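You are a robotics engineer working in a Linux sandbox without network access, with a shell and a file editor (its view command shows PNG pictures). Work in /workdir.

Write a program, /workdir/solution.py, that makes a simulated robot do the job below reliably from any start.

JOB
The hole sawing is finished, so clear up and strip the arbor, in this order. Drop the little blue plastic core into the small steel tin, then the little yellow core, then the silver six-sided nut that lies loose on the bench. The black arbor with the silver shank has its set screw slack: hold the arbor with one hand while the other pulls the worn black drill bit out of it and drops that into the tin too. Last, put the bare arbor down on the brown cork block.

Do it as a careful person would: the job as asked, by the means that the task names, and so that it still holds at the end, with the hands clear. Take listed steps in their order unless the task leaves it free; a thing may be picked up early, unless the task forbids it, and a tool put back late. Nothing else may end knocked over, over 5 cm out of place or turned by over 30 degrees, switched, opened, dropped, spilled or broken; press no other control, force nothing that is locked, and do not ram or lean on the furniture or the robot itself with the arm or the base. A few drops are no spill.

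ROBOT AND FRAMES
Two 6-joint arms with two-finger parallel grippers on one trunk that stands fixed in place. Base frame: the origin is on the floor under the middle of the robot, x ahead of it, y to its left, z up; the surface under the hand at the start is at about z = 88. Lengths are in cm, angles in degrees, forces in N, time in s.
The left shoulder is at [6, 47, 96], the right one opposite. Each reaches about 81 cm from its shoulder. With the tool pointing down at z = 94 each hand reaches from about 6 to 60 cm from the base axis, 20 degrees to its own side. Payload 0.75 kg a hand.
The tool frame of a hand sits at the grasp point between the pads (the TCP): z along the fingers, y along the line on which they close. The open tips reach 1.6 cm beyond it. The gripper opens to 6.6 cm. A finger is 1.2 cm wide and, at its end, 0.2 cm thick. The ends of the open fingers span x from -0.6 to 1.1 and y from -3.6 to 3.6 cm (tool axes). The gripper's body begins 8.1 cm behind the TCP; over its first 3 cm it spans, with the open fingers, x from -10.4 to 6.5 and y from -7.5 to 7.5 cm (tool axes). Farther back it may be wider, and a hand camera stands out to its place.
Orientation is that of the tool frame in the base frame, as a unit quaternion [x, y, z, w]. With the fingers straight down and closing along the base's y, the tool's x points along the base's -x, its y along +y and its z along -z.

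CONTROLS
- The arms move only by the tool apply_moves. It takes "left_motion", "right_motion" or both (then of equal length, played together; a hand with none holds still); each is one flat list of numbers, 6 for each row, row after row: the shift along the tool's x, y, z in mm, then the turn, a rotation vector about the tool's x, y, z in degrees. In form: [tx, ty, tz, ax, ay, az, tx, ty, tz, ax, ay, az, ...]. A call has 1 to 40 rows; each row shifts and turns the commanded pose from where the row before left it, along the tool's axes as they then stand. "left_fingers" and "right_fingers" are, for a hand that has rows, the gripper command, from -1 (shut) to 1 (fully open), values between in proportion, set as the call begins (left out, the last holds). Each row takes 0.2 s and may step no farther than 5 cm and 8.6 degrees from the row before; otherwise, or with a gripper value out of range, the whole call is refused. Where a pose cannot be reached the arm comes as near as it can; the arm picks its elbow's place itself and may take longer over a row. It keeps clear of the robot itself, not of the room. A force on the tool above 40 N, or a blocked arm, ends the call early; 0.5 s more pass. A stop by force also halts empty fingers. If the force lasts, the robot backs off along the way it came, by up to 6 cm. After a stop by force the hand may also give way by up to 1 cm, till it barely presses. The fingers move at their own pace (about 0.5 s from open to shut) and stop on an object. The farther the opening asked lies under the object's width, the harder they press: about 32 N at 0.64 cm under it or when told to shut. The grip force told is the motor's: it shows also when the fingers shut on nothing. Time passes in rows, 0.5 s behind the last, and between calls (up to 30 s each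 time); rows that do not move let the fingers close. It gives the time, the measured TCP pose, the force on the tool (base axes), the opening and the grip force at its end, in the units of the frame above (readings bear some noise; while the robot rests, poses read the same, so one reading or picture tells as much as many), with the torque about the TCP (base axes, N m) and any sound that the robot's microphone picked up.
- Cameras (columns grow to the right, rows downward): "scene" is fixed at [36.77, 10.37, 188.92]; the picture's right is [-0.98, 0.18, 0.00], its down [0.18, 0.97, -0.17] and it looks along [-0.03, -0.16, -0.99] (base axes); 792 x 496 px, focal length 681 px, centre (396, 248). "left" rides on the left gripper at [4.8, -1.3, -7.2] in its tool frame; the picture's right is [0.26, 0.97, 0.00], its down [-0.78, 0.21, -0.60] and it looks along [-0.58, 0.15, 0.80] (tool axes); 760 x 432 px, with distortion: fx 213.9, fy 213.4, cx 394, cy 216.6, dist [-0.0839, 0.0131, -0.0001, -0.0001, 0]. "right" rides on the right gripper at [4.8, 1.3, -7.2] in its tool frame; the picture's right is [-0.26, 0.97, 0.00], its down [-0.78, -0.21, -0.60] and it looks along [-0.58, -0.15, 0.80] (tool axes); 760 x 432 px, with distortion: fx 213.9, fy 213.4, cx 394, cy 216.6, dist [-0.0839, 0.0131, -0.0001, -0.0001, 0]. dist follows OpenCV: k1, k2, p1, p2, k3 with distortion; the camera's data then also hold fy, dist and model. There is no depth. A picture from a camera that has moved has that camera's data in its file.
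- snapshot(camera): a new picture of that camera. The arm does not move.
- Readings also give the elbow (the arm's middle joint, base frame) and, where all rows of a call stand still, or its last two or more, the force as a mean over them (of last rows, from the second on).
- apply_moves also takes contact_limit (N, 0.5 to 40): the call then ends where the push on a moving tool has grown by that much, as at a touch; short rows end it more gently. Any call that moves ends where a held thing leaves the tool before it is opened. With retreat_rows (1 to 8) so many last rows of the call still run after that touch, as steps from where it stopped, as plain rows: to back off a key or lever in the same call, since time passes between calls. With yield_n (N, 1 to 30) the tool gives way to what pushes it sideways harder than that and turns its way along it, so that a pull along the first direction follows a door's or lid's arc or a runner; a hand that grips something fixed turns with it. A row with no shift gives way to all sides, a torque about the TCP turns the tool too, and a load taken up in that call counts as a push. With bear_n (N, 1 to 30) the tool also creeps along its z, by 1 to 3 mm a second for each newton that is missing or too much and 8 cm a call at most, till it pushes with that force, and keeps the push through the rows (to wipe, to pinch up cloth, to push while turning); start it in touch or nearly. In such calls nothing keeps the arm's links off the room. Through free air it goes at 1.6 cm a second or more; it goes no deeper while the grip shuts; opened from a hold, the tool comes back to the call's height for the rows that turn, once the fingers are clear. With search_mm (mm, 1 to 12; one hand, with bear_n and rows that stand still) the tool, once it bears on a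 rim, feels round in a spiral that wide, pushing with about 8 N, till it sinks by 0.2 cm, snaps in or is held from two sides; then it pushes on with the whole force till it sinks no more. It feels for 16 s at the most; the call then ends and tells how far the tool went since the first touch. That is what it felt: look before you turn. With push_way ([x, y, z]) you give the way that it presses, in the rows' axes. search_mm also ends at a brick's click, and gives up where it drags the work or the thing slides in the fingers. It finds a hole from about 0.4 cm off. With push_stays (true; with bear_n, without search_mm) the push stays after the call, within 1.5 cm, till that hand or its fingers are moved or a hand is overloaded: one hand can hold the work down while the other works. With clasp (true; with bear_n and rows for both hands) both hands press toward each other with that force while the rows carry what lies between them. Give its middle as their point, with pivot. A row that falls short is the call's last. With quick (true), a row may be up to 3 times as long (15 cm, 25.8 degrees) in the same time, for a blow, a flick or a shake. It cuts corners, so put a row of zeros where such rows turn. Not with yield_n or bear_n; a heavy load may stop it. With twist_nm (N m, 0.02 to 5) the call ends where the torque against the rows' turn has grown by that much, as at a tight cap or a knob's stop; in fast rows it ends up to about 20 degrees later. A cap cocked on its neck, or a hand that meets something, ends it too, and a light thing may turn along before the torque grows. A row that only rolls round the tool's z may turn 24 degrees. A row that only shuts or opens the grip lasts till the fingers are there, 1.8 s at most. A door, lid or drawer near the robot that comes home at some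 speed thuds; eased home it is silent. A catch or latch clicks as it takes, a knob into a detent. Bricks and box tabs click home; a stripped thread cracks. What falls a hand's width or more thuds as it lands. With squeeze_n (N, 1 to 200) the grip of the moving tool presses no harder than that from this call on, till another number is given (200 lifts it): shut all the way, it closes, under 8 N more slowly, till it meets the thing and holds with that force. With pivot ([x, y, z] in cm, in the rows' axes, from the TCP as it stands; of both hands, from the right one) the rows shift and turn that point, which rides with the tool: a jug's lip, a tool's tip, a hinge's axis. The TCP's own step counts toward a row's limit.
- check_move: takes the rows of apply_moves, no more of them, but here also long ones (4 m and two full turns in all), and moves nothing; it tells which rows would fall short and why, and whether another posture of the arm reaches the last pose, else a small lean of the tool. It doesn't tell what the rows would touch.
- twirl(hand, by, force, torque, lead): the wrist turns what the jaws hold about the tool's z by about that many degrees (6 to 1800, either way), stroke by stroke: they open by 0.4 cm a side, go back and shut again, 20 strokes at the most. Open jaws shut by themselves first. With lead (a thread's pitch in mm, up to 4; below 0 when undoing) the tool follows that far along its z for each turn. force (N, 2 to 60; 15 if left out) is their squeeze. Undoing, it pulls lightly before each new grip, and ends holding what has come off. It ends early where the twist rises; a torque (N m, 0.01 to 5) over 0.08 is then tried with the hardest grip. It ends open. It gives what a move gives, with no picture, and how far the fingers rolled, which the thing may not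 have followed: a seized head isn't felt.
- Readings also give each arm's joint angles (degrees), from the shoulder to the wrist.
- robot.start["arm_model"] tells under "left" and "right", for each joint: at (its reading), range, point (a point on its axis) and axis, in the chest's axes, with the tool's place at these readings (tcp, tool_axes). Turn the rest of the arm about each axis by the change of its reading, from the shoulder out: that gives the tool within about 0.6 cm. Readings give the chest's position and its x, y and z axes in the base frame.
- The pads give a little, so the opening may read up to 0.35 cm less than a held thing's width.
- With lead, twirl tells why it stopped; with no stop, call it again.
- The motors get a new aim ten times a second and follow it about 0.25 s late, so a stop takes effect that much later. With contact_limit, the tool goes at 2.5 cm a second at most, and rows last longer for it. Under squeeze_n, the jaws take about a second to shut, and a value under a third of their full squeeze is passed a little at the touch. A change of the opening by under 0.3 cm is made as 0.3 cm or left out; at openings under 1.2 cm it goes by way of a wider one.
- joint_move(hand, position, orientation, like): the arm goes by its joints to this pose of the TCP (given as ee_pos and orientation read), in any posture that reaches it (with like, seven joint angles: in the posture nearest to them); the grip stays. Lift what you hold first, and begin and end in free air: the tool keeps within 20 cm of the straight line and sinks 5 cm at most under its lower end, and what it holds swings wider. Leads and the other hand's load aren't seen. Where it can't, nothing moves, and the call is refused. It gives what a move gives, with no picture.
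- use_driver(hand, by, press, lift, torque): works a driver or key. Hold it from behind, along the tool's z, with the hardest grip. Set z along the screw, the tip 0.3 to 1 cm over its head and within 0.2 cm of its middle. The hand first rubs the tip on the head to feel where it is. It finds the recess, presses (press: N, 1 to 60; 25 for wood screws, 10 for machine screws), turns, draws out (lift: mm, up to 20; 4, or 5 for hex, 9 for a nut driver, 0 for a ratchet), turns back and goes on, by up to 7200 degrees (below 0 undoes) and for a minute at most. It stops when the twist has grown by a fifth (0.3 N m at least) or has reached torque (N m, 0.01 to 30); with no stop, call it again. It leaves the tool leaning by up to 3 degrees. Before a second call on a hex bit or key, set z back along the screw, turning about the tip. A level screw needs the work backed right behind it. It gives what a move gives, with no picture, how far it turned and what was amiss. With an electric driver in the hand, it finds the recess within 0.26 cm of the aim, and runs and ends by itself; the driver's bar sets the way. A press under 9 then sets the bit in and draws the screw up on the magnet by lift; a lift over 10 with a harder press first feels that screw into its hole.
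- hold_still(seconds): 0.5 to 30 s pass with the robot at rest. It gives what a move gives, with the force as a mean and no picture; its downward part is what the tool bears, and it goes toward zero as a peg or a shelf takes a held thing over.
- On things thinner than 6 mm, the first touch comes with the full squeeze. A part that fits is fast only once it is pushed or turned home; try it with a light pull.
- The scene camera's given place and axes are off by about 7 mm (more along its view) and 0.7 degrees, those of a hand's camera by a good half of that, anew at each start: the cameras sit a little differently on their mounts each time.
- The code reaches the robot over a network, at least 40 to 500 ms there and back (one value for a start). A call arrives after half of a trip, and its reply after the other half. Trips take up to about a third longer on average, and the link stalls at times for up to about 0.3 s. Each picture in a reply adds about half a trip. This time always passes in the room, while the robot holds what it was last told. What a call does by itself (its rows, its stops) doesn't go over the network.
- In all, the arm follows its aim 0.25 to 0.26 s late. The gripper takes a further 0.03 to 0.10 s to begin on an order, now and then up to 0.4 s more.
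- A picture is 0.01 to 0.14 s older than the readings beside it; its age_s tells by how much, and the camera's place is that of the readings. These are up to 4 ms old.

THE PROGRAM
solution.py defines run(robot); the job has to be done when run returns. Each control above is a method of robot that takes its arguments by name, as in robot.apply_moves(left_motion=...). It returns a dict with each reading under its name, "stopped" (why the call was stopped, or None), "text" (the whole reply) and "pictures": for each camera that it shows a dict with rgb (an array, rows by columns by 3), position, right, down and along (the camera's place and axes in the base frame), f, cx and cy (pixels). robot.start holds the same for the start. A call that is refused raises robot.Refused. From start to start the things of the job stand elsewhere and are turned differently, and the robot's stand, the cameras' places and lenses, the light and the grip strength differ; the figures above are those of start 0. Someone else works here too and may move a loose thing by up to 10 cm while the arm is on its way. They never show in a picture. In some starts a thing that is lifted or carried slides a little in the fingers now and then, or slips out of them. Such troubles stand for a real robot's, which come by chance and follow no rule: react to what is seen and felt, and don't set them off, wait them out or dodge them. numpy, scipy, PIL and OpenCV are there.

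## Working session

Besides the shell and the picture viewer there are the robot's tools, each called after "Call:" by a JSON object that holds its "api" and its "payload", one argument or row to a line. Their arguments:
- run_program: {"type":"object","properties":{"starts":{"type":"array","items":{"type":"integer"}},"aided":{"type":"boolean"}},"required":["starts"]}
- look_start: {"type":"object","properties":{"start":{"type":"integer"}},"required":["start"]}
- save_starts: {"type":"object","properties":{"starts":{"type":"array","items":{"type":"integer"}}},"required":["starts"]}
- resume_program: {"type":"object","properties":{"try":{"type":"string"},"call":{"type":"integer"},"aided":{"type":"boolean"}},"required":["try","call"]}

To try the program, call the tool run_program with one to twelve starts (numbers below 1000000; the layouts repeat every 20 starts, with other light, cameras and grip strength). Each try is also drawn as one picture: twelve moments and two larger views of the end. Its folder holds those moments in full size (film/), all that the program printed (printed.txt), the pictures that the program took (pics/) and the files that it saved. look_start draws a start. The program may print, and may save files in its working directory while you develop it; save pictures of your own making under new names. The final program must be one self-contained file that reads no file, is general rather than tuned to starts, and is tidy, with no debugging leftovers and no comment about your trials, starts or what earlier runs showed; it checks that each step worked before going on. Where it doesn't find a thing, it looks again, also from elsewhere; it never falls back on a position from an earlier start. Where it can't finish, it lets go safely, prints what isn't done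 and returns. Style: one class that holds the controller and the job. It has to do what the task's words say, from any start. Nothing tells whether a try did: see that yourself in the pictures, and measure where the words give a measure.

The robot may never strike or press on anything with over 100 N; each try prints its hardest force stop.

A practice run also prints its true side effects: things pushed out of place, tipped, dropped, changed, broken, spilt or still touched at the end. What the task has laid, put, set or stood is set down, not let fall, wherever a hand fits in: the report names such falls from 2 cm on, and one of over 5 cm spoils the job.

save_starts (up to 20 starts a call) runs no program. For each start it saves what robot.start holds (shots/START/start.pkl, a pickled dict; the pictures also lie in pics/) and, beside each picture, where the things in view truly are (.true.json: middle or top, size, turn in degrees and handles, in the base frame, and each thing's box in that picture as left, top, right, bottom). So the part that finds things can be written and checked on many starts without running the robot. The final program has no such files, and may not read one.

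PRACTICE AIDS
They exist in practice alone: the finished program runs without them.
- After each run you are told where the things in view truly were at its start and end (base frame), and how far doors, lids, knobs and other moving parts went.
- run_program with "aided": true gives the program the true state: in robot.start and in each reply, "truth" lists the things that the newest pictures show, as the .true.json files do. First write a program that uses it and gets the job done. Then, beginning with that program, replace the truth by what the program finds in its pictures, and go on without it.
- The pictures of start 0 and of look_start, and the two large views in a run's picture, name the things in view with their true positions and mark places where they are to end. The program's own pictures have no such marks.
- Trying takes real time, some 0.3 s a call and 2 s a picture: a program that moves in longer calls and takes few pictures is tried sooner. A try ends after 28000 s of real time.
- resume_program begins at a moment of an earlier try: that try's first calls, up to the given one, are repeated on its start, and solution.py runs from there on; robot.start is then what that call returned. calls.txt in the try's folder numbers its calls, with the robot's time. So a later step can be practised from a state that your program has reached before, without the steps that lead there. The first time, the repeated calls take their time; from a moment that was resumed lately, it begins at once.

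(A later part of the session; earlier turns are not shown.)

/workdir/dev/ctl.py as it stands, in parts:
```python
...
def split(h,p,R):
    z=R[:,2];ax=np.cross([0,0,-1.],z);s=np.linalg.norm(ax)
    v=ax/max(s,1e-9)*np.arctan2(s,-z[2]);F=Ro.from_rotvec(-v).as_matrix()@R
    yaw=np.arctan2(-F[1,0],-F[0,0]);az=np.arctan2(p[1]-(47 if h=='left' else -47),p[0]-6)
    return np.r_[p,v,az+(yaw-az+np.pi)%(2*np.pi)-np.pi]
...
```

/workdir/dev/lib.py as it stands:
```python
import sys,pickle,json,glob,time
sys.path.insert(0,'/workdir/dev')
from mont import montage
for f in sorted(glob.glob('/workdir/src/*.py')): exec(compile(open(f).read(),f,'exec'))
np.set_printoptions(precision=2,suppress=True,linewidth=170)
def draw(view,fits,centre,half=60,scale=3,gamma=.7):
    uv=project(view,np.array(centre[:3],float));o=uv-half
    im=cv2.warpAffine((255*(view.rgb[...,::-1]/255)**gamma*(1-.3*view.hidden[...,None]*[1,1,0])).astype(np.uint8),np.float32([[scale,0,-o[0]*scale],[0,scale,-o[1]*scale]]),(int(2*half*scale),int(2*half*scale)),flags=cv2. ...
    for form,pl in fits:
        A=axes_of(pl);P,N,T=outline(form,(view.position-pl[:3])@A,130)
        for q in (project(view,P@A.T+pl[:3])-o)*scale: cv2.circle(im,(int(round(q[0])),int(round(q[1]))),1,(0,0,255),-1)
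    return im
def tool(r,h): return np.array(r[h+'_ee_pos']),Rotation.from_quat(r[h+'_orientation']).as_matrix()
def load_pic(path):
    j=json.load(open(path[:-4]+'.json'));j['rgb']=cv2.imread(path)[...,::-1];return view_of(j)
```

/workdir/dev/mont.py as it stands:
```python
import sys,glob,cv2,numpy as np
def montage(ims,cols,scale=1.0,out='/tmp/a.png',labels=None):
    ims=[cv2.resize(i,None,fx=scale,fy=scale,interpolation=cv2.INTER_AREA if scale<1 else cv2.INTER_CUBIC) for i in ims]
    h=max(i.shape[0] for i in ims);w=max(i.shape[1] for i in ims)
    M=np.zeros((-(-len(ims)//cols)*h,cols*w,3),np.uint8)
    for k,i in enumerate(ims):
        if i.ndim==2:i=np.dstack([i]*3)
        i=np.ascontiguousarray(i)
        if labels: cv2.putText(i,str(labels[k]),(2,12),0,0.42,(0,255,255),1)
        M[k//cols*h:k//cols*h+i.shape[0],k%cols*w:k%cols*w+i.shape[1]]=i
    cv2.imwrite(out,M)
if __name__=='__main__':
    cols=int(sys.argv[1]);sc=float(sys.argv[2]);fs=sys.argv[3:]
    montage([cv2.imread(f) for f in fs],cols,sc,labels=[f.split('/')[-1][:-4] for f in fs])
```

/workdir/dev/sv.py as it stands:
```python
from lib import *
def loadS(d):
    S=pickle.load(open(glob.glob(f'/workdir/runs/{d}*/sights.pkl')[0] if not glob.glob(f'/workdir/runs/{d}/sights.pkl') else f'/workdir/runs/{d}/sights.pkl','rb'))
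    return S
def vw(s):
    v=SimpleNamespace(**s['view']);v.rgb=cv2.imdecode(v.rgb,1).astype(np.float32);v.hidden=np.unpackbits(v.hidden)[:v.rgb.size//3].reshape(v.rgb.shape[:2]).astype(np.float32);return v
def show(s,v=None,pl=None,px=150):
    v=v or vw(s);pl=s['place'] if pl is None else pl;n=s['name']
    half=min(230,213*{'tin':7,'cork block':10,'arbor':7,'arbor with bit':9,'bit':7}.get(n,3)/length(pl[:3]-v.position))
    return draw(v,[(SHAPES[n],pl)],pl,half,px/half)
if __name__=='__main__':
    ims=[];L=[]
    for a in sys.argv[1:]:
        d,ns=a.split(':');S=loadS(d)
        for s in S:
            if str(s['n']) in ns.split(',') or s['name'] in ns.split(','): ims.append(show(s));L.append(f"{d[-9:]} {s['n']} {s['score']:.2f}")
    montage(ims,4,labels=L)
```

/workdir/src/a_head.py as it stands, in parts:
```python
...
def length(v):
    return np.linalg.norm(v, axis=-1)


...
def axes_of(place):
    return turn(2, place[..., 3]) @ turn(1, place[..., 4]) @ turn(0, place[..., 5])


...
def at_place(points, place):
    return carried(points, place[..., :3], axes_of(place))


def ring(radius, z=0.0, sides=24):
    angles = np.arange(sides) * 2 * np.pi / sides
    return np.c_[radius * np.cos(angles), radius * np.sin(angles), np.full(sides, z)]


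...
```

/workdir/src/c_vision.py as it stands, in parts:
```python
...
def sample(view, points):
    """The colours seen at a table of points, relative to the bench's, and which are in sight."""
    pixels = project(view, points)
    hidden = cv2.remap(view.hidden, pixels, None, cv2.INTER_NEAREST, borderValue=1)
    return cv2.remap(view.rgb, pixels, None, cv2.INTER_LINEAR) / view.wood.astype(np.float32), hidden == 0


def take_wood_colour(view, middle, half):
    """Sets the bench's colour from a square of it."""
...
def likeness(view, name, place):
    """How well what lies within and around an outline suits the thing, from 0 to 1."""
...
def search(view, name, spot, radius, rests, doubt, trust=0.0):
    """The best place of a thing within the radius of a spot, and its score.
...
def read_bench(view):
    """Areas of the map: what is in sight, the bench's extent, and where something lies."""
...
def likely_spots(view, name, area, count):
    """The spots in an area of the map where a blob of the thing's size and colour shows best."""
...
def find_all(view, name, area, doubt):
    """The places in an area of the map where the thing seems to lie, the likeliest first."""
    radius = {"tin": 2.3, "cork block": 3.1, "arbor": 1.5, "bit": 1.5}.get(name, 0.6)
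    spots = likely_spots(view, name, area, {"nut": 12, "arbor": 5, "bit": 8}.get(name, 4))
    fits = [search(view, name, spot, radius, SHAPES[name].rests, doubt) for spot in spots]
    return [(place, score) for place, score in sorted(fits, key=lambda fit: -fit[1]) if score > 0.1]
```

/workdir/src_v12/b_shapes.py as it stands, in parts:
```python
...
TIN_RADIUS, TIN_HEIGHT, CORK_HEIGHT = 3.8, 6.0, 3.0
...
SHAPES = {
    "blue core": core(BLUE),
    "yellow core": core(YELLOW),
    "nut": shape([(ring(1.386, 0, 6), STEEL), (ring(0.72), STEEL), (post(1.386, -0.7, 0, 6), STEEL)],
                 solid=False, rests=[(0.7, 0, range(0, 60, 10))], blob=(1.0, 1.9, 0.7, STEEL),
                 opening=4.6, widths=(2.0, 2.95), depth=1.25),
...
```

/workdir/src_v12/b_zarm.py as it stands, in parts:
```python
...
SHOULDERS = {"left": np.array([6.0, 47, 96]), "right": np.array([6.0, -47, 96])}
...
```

```bash
cd /workdir && python3 dev/summ.py 014 | cut -c1-190 | awk '!s[$0]++' | head -60; awk '/FORCED SLIP bit/{f=1} f' runs/014_start48/dev.txt | cut -c1-170 | head -75
```

```text
014_start45 end t=304 calls 183  F27 bit r0.2 z3.5 arbor r0.5 z2.8 relays 1 min {'blue ': 0.8, 'tin': 0.69, 'yelloe': 0.84, 'nut': 0.0, 'arbor': 0.59, 'arbor bit': 0.61, 'cork ': 0.79}
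  !! sight the left hand does not see the nut where it was | 62 sight nut 0.00 like 0.00 [59.8 18.9 89.8 12.6 -0.9 -0.6] d [-1.2 -0.4  1.1] err [27.4 32.2  1.1]
  FORCED SLIP arbor left [38.02, -5.98, 91.85] 2.35
  STOP 137 forced slip
  !! pick forced slip | STOP 137 forced slip
014_start46 end t=306 calls 182  F31 bit r0.3 z4.0 arbor r0.7 z2.8 relays 0 min {'blue ': 0.78, 'tin': 0.69, 'yelloe': 0.69, 'nut': 0.78, 'arbor': 0.68, 'arbor bit': 0.61, 'cork ': 0.7}
  FORCED MOVE tin [-6.4  0.3  0. ]
  34 best_grip right yellow core   -> [44.7  3.2 89.4] yaw 75 lean 30 strain 0.27 crowd 1.05
  FORCED SLIP arbor left [39.9, -3.07, 94.89] 0.0
  STOP 114 forced slip
  !! pull_bit forced slip | STOP 114 forced slip
  FORCED MOVE cork block [ 2.1 -3.9  0. ]
014_start47 end t=300 calls 174  F31 bit r0.4 z3.5 arbor r0.2 z2.8 relays 0 min {'blue ': 0.66, 'tin': 0.73, 'yelloe': 0.88, 'nut': 0.86, 'arbor': 0.61, 'arbor bit': 0.57, 'cork ': 0.7}
  FORCED MOVE tin [ 5.1 -3.5  0. ]
  FORCED SLIP arbor left [40.12, -0.09, 94.75] 0.0
  STOP 110 forced slip
  !! pull_bit forced slip | STOP 110 forced slip
  FORCED SLIP bit right [44.18, -22.76, 102.27] 0.0
  STOP 150 forced slip
  !! drop_in_tin the right hand is empty | STOP 150 forced slip
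014_start48 end t=807 calls 528  F32 bit r23.2 z4.7 arbor r18.1 z-0.2 relays 9 min {'blue ': 0.76, 'tin': 0.07, 'yelloe': 0.81, 'nut': 0.78, 'arbor': 0.68, 'arbor bit': 0.5, 'bit': 0.52}
  19 best_release right   -> [ 55.8 -11.5  95.3] yaw -0 lean 45 strain 0.00 crowd 1.05
  FORCED SLIP arbor left [49.03, 0.58, 89.98] 2.41
  STOP 100 forced slip
  !! pick forced slip | STOP 100 forced slip
  FORCED SLIP bit right [49.17, -13.75, 101.4] 0.0
  STOP 116 forced slip
  !! drop_in_tin the right hand is empty | STOP 116 forced slip
  !! sight the right hand does not see the tin where it was | 139 sight tin 0.07 like 1.00 [ 57.8 -13.   93.8   0.   -0.    0.1] d [ 0.8 -1.3  0.1] err [ 0.7 -1.  -0.2]
  174 t=263 look_around tin Fmax 0
  STOP 187 stopped in row 3 (right hand): the force on the tool passed its limit at 54 N (the readings are from after the stop); the commanded pose is n
  !! touch stopped in row 3 (right hand): the force on the tool passed its limit at 54 N (th | STOP 187 stopped in row 3 (right hand): the force on the too
  191 t=293 look_around tin Fmax 8
  !! drop_in_tin an arm may have hidden the tin | 222 t=337 let_go right Fmax 19
  231 t=352 look_around tin Fmax 0
  !! drop_in_tin an arm may have hidden the tin | 259 t=394 let_go right Fmax 19
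  268 t=408 look_around tin Fmax 0
  !! take_hold the fingers did not close on the bit | 283 t=434 take_hold right bit Fmax 12
  288 t=445 look_around tin Fmax 13
  STOP 302 stopped in row 4 (right hand): the force on the tool passed its limit at 40 N (the readings are from after the stop); the commanded pose is n
  !! touch stopped in row 4 (right hand): the force on the tool passed its limit at 40 N (th | STOP 302 stopped in row 4 (right hand): the force on the too
  306 t=478 look_around tin Fmax 9
  !! drop_in_tin an arm may have hidden the tin | 336 t=523 let_go right Fmax 16
  345 t=539 look_around tin Fmax 0
  !! drop_in_tin an arm may have hidden the tin | 373 t=582 let_go right Fmax 14
  382 t=597 look_around tin Fmax 0
  !! drop_in_tin an arm may have hidden the tin | 409 t=638 let_go right Fmax 15
  418 t=650 look_around tin Fmax 0
  !! drop_in_tin an arm may have hidden the tin | 446 t=690 let_go right Fmax 14
  455 t=702 look_around tin Fmax 0
  !! drop_in_tin an arm may have hidden the tin | 483 t=743 let_go right Fmax 15
  492 t=755 look_around tin Fmax 0
  !! drop_in_tin an arm may have hidden the tin | 520 t=795 let_go right Fmax 17
014_start49 end t=303 calls 183  F34 bit r0.4 z4.4 arbor r0.3 z2.8 relays 0 min {'blue ': 0.02, 'tin': 0.4, 'yelloe': 0.8, 'nut': 0.87, 'arbor': 0.69, 'arbor bit': 0.61, 'cork ': 0.78}
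  !! sight the right hand does not see the blue core where it was | 11 sight blue core 0.02 like 0.00 [ 28.6 -13.2  89.1  -0.   -0.7  -0.2] d [-0.6 -1.3  0.2] err [-6.6  5.6  0.1
  FORCED MOVE tin [-1.6 -4.   0. ]
  !! sight the right hand does not see the tin where it was | 56 sight tin 0.40 like 1.00 [ 54.  -28.5  94.   -0.    0.8  -0.8] d [ 1.5 -3.5 -0. ] err [ 0.3 -8.2 -0. ]
  FORCED SLIP arbor left [43.85, -0.08, 94.27] 0.0
  STOP 119 forced slip
  !! pull_bit forced slip | STOP 119 forced slip
FORCED SLIP bit right [49.17, -13.75, 101.4] 0.0
STOP 116 forced slip
!! drop_in_tin the right hand is empty
117 t=179 survey bit Fmax 12
   120 all bit [('0.84', [51, -6]), ('0.84', [51, -6]), ('0.11', [61, 27])] err [ 2.6 -0.6  0. ]
120 t=185 pick right bit Fmax 12
120 t=185 best_grip right bit Fmax 0
   -> [47.9 -7.4 89.6] yaw 78 lean 20 strain 0.02 crowd 0.67
   122 sight bit 0.88 like 1.00 [48.8 -5.1 88.2 76.5  0.8  0. ] d [ 0.3 -0.2 -0.1] err [ 0.2  0.2 -0.1]
122 t=193 best_grip right bit Fmax 11
   -> [48.2 -7.6 89.5] yaw 77 lean 20 strain 0.02 crowd 0.39
   125 sight bit 0.81 like 1.00 [48.7 -5.1 88.2 76.6  0.3  0.1] d [-0.1 -0.1  0. ] err [ 0.1  0.2 -0.1]
   127 sight bit 0.77 like 1.00 [48.7 -5.2 88.3 76.5  0.4  0.8] d [-0.  -0.1  0.1] err [ 0.1  0.1 -0. ]
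127 t=197 touch right Fmax 21
   at [48.5 -7.5 90. ] w 3.2 [48.1 -7.8 89.6]
131 t=201 take_hold right bit Fmax 21
   at [48.5 -7.4 89.9] w 0.47 [-1.6  0.   2.4]
134 t=205 drop_in_tin right Fmax 26
134 t=205 best_release right Fmax 0
   -> [ 56.  -11.9  97.6] yaw 180 lean -45 strain 0.00 crowd 0.00
   136 sight tin 0.80 like 1.00 [ 57.  -11.7  93.7  -0.   -0.3   1.6] d [-0.3  0.1 -0.3] err [-0.1  0.3 -0.3]
   139 sight tin 0.07 like 1.00 [ 57.8 -13.   93.8   0.   -0.    0.1] d [ 0.8 -1.3  0.1] err [ 0.7 -1.  -0.2]
!! sight the right hand does not see the tin where it was
139 t=214 survey tin Fmax 24
139 t=214 free_spot right Fmax 0
   -> [ 35.7 -16.6  94.2] yaw 136 lean 21 strain 0.00 crowd 0.00
   141 all tin [('0.80', [64, 39]), ('0.24', [62, -45]), ('0.16', [58, -34])] err [ 6.9 50.6  0. ]
141 t=219 free_spot left Fmax 7
   -> [41.7  9.1 90.1] yaw -19 lean 40 strain 0.00 crowd 0.00
141 t=219 set_down left Fmax 0
142 t=223 touch left Fmax 16
   at [42.2  8.8 91. ] w 2.41 [-0.2 -0.   1. ]
149 t=231 let_go left Fmax 11
157 t=242 free_spot right Fmax 12
   -> [ 35.7 -16.6  90. ] yaw 136 lean 21 strain 0.00 crowd 0.00
157 t=242 set_down right Fmax 0
158 t=244 touch right Fmax 6
   at [ 35.6 -16.4  89.9] w 0.47 [-1.6  0.   2.4]
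165 t=251 let_go right Fmax 15
173 t=263 survey tin Fmax 12
174 t=263 look_around tin Fmax 0
   176 all tin [('0.54', [50, -16])] err [-6.7 -4.4  0.3]
176 t=269 survey bit Fmax 14
   179 all tin [('0.80', [64, 39]), ('0.25', [62, -45]), ('0.19', [58, -34])] err [ 6.9 50.6  0. ]
   179 all bit [('0.85', [37, -15]), ('0.27', [45, 9]), ('0.10', [61, 27])] err [ 2.6 -0.5  0. ]
179 t=274 pick right bit Fmax 13
179 t=274 best_grip right bit Fmax 0
   -> [ 36.3 -16.4  89.6] yaw 137 lean 25 strain 0.00 crowd 0.00
   181 sight bit 0.72 like 1.00 [ 34.4 -14.8  88.4 136.2   4.2  -0. ] d [ 0.2 -0.3  0.1] err [0.3 0.  0.1]
181 t=280 best_grip right bit Fmax 6
   -> [ 36.4 -16.7  89.9] yaw 136 lean 25 strain 0.00 crowd 0.00
   183 sight bit 0.64 like 1.00 [ 34.3 -14.8  88.4 136.5   1.5   0.7] d [-0.2  0.  -0.1] err [0.2 0.  0.1]
   185 sight bit 0.67 like 1.00 [ 33.2 -13.2  86.8 137.3  -5.    1.1] d [-1.1  1.6 -1.5] err [-0.9  1.6 -1.5]
185 t=283 touch right Fmax 8
STOP 187 stopped in row 3 (right hand): the force on the tool passed its limit at 54 N (the readings are from after the stop); the commanded pose is now the measured one
!! touch stopped in row 3 (right hand): the force on the tool passed its limit at 54 N (the readings are from after the stop); the commanded pose is now the measured one
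188 t=288 survey tin Fmax 32
191 t=293 look_around tin Fmax 8
   193 all tin [('0.84', [75, -5]), ('0.55', [51, -16])] err [18.   7.2  0.2]
193 t=298 survey bit Fmax 14
   196 all tin [('0.80', [64, 39]), ('0.24', [62, -45]), ('0.22', [58, -34])] err [ 6.9 50.6  0. ]
   196 all bit [('0.84', [37, -15]), ('0.26', [45, 9])] err [ 2.6 -0.5  0. ]
196 t=303 pick right bit Fmax 8
196 t=303 best_grip right bit Fmax 0
   -> [ 32.6 -13.1  89.6] yaw -43 lean 10 strain 0.00 crowd 0.02
   198 sight bit 0.73 like 1.00 [ 34.  -14.8  88.4 136.9  -1.4   0.5] d [-0.4 -0.   0.1] err [-0.1 -0.   0.1]
198 t=311 best_grip right bit Fmax 4
   -> [ 32.3 -13.2  89.7] yaw -43 lean 10 strain 0.00 crowd 0.02
   201 sight bit 0.63 like 1.00 [ 34.  -14.8  88.5 136.7  -2.4   1.1] d [-0.   0.1  0.1] err [-0.1  0.   0.2]
   203 sight bit 0.53 like 1.00 [ 34.3 -15.1  88.3 136.7  -2.3   0.5] d [ 0.3 -0.3 -0.2] err [ 0.2 -0.3  0. ]
203 t=315 touch right Fmax 15
   at [ 32.7 -13.4  89.8] w 3.13 [ 32.6 -13.4  89.7]
208 t=320 take_hold right bit Fmax 15
   at [ 32.9 -13.3  89.8] w 0.47 [-2.  -0.   1.8]
211 t=324 drop_in_tin right Fmax 18
```

```bash
cd /workdir && export OMP_NUM_THREADS=1; python3 - <<'E'
import sys; sys.path.insert(0,'dev')
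from sv import *
S=loadS('014_start48')
ims=[];L=[]
for s in S:
    if s['n'] in (136,139,183,185): ims.append(show(s));L.append(f"{s['n']} {s['score']:.2f}")
fs=sorted(glob.glob('runs/014_start48/pics/*.png'),key=lambda x:int(x.split('/')[-1].split('_')[0]))
sc=[f for f in fs if 'scene' in f]
v=load_pic(sc[-1]);ims.append(draw(v,[],np.array([57.1,-12,94]),50,3,.9));L.append('scene')
S2=loadS('014_start45')
for s in S2:
    if s['n']==62: ims.append(show(s));L.append(f"45 {s['n']} {s['score']:.2f}")
montage(ims,3,labels=L)
E
grep -n "all nut\|sight nut" runs/014_start45/dev.txt | cut -c1-170
```

```text
52:   60 all nut [('0.95', [60, 19]), ('0.94', [32, -14]), ('0.70', [59, -8]), ('0.45', [59, 0])] err [27.2 32.8  0.1]
56:   62 sight nut 0.00 like 0.00 [59.8 18.9 89.8 12.6 -0.9 -0.6] d [-1.2 -0.4  1.1] err [27.4 32.2  1.1]
59:   65 all nut [('0.95', [60, 19]), ('0.94', [32, -14]), ('0.71', [59, -8]), ('0.45', [59, 0])] err [27.2 32.8  0. ]
63:   67 sight nut 0.88 like 1.00 [ 32.2 -14.4  87.9   8.4   2.9  -0.3] d [-0.8 -0.  -0.8] err [-0.2 -1.1 -0.7]
66:   70 sight nut 0.76 like 1.00 [ 32.5 -14.1  88.4   6.8   2.4  -0.8] d [0.2 0.3 0.5] err [ 0.1 -0.8 -0.3]
67:   73 sight nut 0.78 like 1.00 [ 32.4 -14.   88.4   7.4   2.1  -0.2] d [-0.   0.1  0. ] err [ 0.  -0.7 -0.2]
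80:   92 all nut [('0.95', [60, 19]), ('0.70', [59, -8]), ('0.45', [59, 0])] err [ 4.9 44.5 -1.3]
```

View /tmp/a.png

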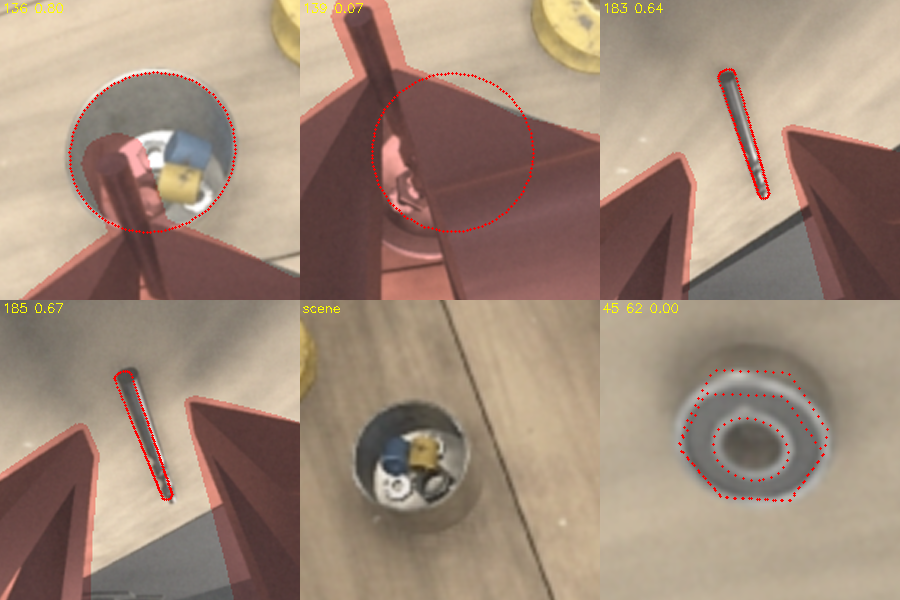

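```bash
cd /workdir && cat > dev/t_tin.py <<'E'
from lib import *
rows=[]
def feats(view,place):
    def colours(points):
        found, seen = sample(view, at_place(points, place)[None])
        return (found[seen] if seen.any() else found[0]) + 0.02
    eye=(view.position-place[:3])@axes_of(place)
    mouth=np.r_[ring(0.5,0,6),ring(1.2,0,12),ring(1.8,0,18),ring(2.4,0,24),ring(3.0,0,30)]
    below=length((mouth+(mouth-eye)*TIN_HEIGHT/max(eye[2],0.1))[:,:2])
    floor,wall=mouth[below<3.4],mouth[below>4.2]
    c=colours(floor).mean(1) if len(floor) else np.zeros(1)
    w=colours(wall).mean(1) if len(wall) else np.zeros(1)
    b=np.log(colours(wall))@[-1,0,1] if len(wall) else np.zeros(1)
    return [*np.percentile(c,[50,80,90]),np.percentile(w,70),np.median(b),len(floor),len(wall)]
for d in sorted(glob.glob('/workdir/runs/01[0-4]*')):
    fs=sorted(glob.glob(d+'/pics/*scene.png'),key=lambda x:int(x.split('/')[-1].split('_')[0]))
    v=load_pic(fs[1]);take_wood_colour(v,(48,0),18);seen,ext,cl=read_bench(v)
    r=[p for p,s in find_all(v,'tin',ext,0.05) if length(p[:3]-SHOULDERS['right'])<76]
    if not r: continue
    w=load_pic(fs[-1]);take_wood_colour(w,(48,0),18)
    for spot in likely_spots(w,'tin',ext,5):
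        p,s=search(w,'tin',spot,2.3,SHAPES['tin'].rests,0.05,1.0)
        if length(p[:3]-SHOULDERS['right'])<79 and s>0.42:
            rows.append((length(p[:2]-r[0][:2])<2.5,d[-11:],s,likeness(w,'tin',p),np.array(feats(w,p)),p[:2]))
for r in sorted(rows,key=lambda r:(r[0],r[3])): print(int(r[0]),r[1],'%.2f %.2f'%r[2:4],r[4],r[5].round())
E
export OMP_NUM_THREADS=1; time python3 dev/t_tin.py
```

```text
0 /010_start1 0.64 0.00 [ 1.11  1.15  1.18  1.1   0.28 24.   51.  ] [ 51. -27.]
0 /010_start1 0.64 0.00 [ 1.1   1.14  1.19  1.15  0.29 24.   52.  ] [ 56. -26.]
0 010_start10 0.53 0.00 [ 1.1   1.16  1.18  1.14  0.31 42.   33.  ] [ 59. -39.]
0 010_start10 0.53 0.00 [ 1.1   1.17  1.19  1.05  0.28 48.   25.  ] [ 61. -31.]
0 010_start10 0.53 0.00 [ 1.04  1.1   1.13  1.06  0.29 48.   27.  ] [ 56. -33.]
0 /010_start5 0.50 0.00 [ 1.22  1.26  1.26  1.24  0.29 41.   32.  ] [ 58. -46.]
0 /010_start5 0.50 0.00 [ 1.16  1.23  1.27  1.14  0.28 48.   27.  ] [ 62. -38.]
0 /010_start5 0.50 0.00 [ 1.12  1.17  1.19  1.11  0.27 48.   28.  ] [ 56. -40.]
0 /010_start6 0.59 0.00 [ 1.17  1.22  1.24  1.2   0.31 25.   51.  ] [ 54. -40.]
0 /010_start6 0.58 0.00 [ 1.09  1.16  1.19  1.12  0.28 32.   42.  ] [ 59. -32.]
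0 /010_start6 0.54 0.00 [ 1.06  1.13  1.14  1.13  0.29 32.   44.  ] [ 53. -34.]
0 /010_start7 0.59 0.00 [ 1.18  1.22  1.23  1.2   0.31 34.   42.  ] [ 54. -45.]
0 /010_start7 0.61 0.00 [ 1.14  1.19  1.23  1.13  0.29 39.   37.  ] [ 57. -37.]
0 /010_start7 0.59 0.00 [ 1.08  1.16  1.19  1.12  0.27 42.   34.  ] [ 52. -38.]
0 /010_start8 0.56 0.00 [ 1.14  1.19  1.22  1.19  0.28 46.   30.  ] [ 58. -38.]
0 /010_start9 0.58 0.00 [ 1.18  1.22  1.23  1.2   0.3  38.   38.  ] [ 59. -39.]
0 /010_start9 0.61 0.00 [ 1.16  1.22  1.26  1.1   0.27 43.   30.  ] [ 61. -31.]
0 /010_start9 0.59 0.00 [ 1.05  1.12  1.14  1.11  0.28 42.   33.  ] [ 56. -32.]
0 011_start13 0.64 0.00 [ 1.12  1.18  1.23  1.13  0.3  25.   54.  ] [ 63. -42.]
0 011_start13 0.59 0.00 [ 0.9   1.12  1.14  1.1   0.3  24.   55.  ] [ 57. -43.]
0 011_start14 0.57 0.00 [ 1.1   1.13  1.14  1.09  0.32 32.   45.  ] [ 56. -45.]
0 011_start14 0.61 0.00 [ 1.05  1.1   1.13  1.01  0.3  37.   41.  ] [ 59. -37.]
0 011_start14 0.59 0.00 [ 1.    1.08  1.11  1.05  0.29 35.   39.  ] [ 54. -38.]
0 011_start16 0.62 0.00 [ 1.13  1.17  1.19  1.13  0.27 28.   48.  ] [ 59. -40.]
0 011_start16 0.58 0.00 [ 1.02  1.12  1.17  1.1   0.28 30.   48.  ] [ 53. -41.]
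0 011_start16 0.57 0.00 [ 1.17  1.2   1.21  1.17  0.3  22.   53.  ] [ 56. -48.]
0 011_start19 0.52 0.00 [ 1.16  1.23  1.25  1.22  0.3  44.   33.  ] [ 58. -34.]
0 011_start19 0.50 0.00 [ 1.07  1.14  1.17  1.08  0.27 48.   27.  ] [ 57. -27.]
0 012_start14 0.58 0.00 [ 1.1   1.14  1.14  1.09  0.32 32.   45.  ] [ 56. -45.]
0 012_start14 0.59 0.00 [ 1.01  1.08  1.11  1.05  0.3  35.   39.  ] [ 54. -38.]
0 012_start14 0.61 0.00 [ 1.06  1.1   1.15  1.01  0.3  37.   41.  ] [ 59. -37.]
0 012_start21 0.57 0.00 [ 1.23  1.27  1.29  1.25  0.3  35.   41.  ] [ 55. -34.]
0 012_start21 0.59 0.00 [ 1.17  1.24  1.28  1.12  0.29 44.   33.  ] [ 58. -26.]
0 012_start21 0.57 0.00 [ 1.09  1.15  1.17  1.15  0.29 41.   33.  ] [ 53. -28.]
0 012_start23 0.63 0.00 [ 1.09  1.13  1.15  1.11  0.28 24.   53.  ] [ 63. -40.]
0 012_start23 0.56 0.00 [ 1.08  1.12  1.15  1.    0.18 23.   52.  ] [ 56. -42.]
0 013_start40 0.62 0.00 [ 1.23  1.25  1.26  1.22  0.31  9.   68.  ] [ 58. -47.]
0 013_start40 0.56 0.00 [ 1.17  1.21  1.24  1.1   0.23 15.   65.  ] [ 54. -41.]
0 013_start40 0.65 0.00 [ 1.12  1.16  1.17  1.18  0.3  14.   64.  ] [ 61. -39.]
0 013_start41 0.57 0.00 [ 1.11  1.17  1.19  1.15  0.3  43.   30.  ] [ 55. -35.]
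0 013_start42 0.60 0.00 [ 1.09  1.14  1.16  1.08  0.29 35.   40.  ] [ 63. -40.]
0 013_start42 0.58 0.00 [ 1.03  1.11  1.14  1.05  0.27 35.   38.  ] [ 57. -42.]
0 013_start43 0.57 0.00 [ 1.06  1.13  1.16  1.06  0.28 45.   31.  ] [ 62. -41.]
0 013_start43 0.56 0.00 [ 1.09  1.17  1.18  1.15  0.29 39.   35.  ] [ 60. -49.]
0 013_start44 0.56 0.00 [ 1.12  1.18  1.19  1.04  0.26 47.   28.  ] [ 56. -35.]
0 014_start45 0.61 0.00 [ 0.88  0.91  0.96  1.05  0.3  12.   68.  ] [ 62. -45.]
0 014_start45 0.59 0.00 [ 1.09  1.13  1.13  1.04  0.29 17.   61.  ] [ 54. -42.]
0 014_start46 0.53 0.00 [ 1.08  1.14  1.16  1.13  0.29 47.   28.  ] [ 52. -38.]
0 014_start48 0.60 0.00 [ 1.18  1.21  1.23  1.18  0.3  33.   44.  ] [ 62. -40.]
0 014_start48 0.65 0.00 [ 1.13  1.18  1.22  1.09  0.28 37.   37.  ] [ 65. -31.]
0 014_start48 0.61 0.00 [ 1.07  1.14  1.17  1.11  0.28 37.   37.  ] [ 60. -33.]
0 014_start50 0.52 0.00 [ 1.13  1.17  1.19  1.17  0.29 47.   28.  ] [ 59. -39.]
0 013_start43 0.54 0.03 [ 1.04  1.11  1.14  1.04  0.26 46.   30.  ] [ 57. -42.]
0 011_start12 0.58 0.17 [ 1.1   1.16  1.19  1.05  0.27 58.   16.  ] [ 59. -38.]
0 014_start50 0.55 0.22 [ 1.09  1.15  1.17  1.04  0.28 52.   20.  ] [ 62. -31.]
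0 011_start19 0.45 0.23 [ 0.77  0.81  0.83  0.69  0.31 31.   48.  ] [ 58. -48.]
0 012_start23 0.43 0.30 [ 0.64  0.71  0.77  0.76  0.13 35.   39.  ] [ 54. -26.]
0 /010_start8 0.55 0.33 [ 1.14  1.2   1.22  1.09  0.27 52.   20.  ] [ 61. -30.]
0 /010_start1 0.46 0.39 [ 0.83  0.85  0.87  0.72 -0.01 15.   63.  ] [ 55. -40.]
0 011_start19 0.52 0.44 [ 1.09  1.19  1.2   1.11  0.29 50.   25.  ] [ 63. -25.]
0 011_start12 0.56 0.61 [ 1.11  1.16  1.19  1.16  0.31 52.   21.  ] [ 56. -46.]
0 013_start41 0.54 0.67 [ 1.05  1.11  1.14  1.04  0.27 51.   24.  ] [ 53. -29.]
0 014_start50 0.50 0.67 [ 1.05  1.1   1.13  0.98  0.26 53.   20.  ] [ 57. -33.]
0 /010_start8 0.55 0.78 [ 1.08  1.14  1.15  1.09  0.25 52.   21.  ] [ 56. -31.]
0 011_start12 0.56 0.78 [ 1.03  1.09  1.12  0.96  0.25 57.   18.  ] [ 53. -39.]
0 012_start22 0.53 0.80 [ 1.03  1.1   1.12  1.    0.26 56.   20.  ] [ 57. -43.]
0 013_start40 0.45 0.83 [ 0.92  1.    1.14  0.86 -0.1  69.    6.  ] [30. 21.]
0 014_start49 0.61 1.00 [ 1.11  1.18  1.2   0.    0.   77.    0.  ] [ 57. -33.]
1 011_start13 0.89 0.00 [ 0.57  0.89  1.17  0.49  0.01 29.   47.  ] [ 54. -35.]
1 012_start14 0.78 0.02 [ 0.66  1.11  1.53  0.53  0.19 46.   29.  ] [ 52. -25.]
1 012_start21 0.84 0.12 [ 0.6   1.08  1.2   0.66  0.15 56.   20.  ] [ 50. -12.]
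1 012_start31 0.75 0.38 [ 0.71  1.26  1.44  0.79  0.15 61.   10.  ] [62. -8.]
1 011_start14 0.85 0.42 [ 0.73  1.26  1.5   0.44  0.19 46.   29.  ] [ 52. -26.]
1 013_start42 0.77 0.45 [ 0.62  1.1   1.24  0.53  0.01 50.   23.  ] [ 58. -24.]
1 /010_start9 0.83 0.49 [ 0.73  1.06  1.16  0.53 -0.07 48.   27.  ] [ 52. -20.]
1 014_start50 0.71 0.55 [ 0.77  1.07  1.33  0.52 -0.04 66.    8.  ] [ 54. -20.]
1 011_start19 0.79 0.61 [ 0.68  1.13  1.29  0.72  0.16 61.   10.  ] [ 54. -13.]
1 011_start15 0.69 0.61 [ 0.69  1.22  1.3   0.    0.   79.    0.  ] [ 60. -18.]
1 /010_start5 0.76 0.73 [ 0.79  1.34  1.35  0.73  0.15 67.    7.  ] [ 52. -21.]
1 014_start48 0.87 0.75 [ 0.73  0.98  1.24  0.45  0.26 52.   21.  ] [ 60. -13.]
1 /010_start6 0.87 0.79 [ 0.81  1.29  1.42  0.53  0.08 46.   27.  ] [ 50. -19.]
1 010_start10 0.81 0.82 [ 0.78  1.24  1.4   0.56  0.2  58.   15.  ] [ 52. -20.]
1 013_start44 0.74 0.84 [ 0.83  1.21  1.31  0.6   0.13 59.   14.  ] [ 52. -16.]
1 011_start16 0.88 0.91 [ 0.76  0.95  1.11  0.52  0.23 42.   33.  ] [ 51. -26.]
1 /010_start7 0.80 1.00 [ 0.85  1.12  1.19  0.51  0.34 55.   18.  ] [ 49. -23.]
1 /010_start8 0.75 1.00 [ 0.9   1.2   1.27  0.    0.   71.    0.  ] [ 55. -11.]
1 011_start12 0.74 1.00 [ 0.84  1.18  1.34  0.52 -0.01 63.    9.  ] [ 51. -27.]
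1 011_start18 0.74 1.00 [ 0.95  1.2   1.39  0.49  0.02 68.    6.  ] [ 51. -26.]
1 012_start22 0.80 1.00 [ 1.05  1.26  1.31  0.    0.   76.    0.  ] [ 56. -24.]
1 012_start35 0.74 1.00 [ 0.9   1.27  1.45  0.    0.   75.    0.  ] [ 61. -16.]
1 013_start40 0.89 1.00 [ 0.69  0.98  1.22  0.49  0.27 28.   50.  ] [ 56. -21.]
1 013_start41 0.86 1.00 [ 0.68  1.35  1.44  0.46  0.17 67.    9.  ] [ 50. -13.]
1 013_start43 0.73 1.00 [ 0.82  1.14  1.36  0.51  0.1  55.   19.  ] [ 55. -30.]
1 014_start46 0.85 1.00 [ 0.88  1.36  1.41  0.51  0.15 61.   10.  ] [ 49. -22.]
1 014_start47 0.68 1.00 [ 0.85  1.36  1.56  0.    0.   79.    0.  ] [ 48. -22.]
1 014_start49 0.70 1.00 [ 0.85  1.21  1.42  0.    0.   80.    0.  ] [ 53. -19.]
real	1m6.826s
user	1m5.194s
sys	0m1.559s
```

```bash
cd /workdir && export OMP_NUM_THREADS=1; python3 - <<'E'
import sys; sys.path.insert(0,'dev')
from lib import *
ims=[];L=[]
for d,spot in (('014_start49',(57,-33)),('012_start22',(57,-43)),('011_start12',(53,-39)),('013_start40',(30,21))):
    fs=sorted(glob.glob(f'runs/{d}/pics/*scene.png'),key=lambda x:int(x.split('/')[-1].split('_')[0]))
    w=load_pic(fs[-1]);take_wood_colour(w,(48,0),18)
    p,s=search(w,'tin',np.array(spot),1.0,SHAPES['tin'].rests,0.05,1.0)
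    ims.append(draw(w,[(SHAPES['tin'],p)],p,70,2,.9));L.append(f'{d} {s:.2f}')
montage(ims,4,labels=L)
E
```

```text
(no output)
```

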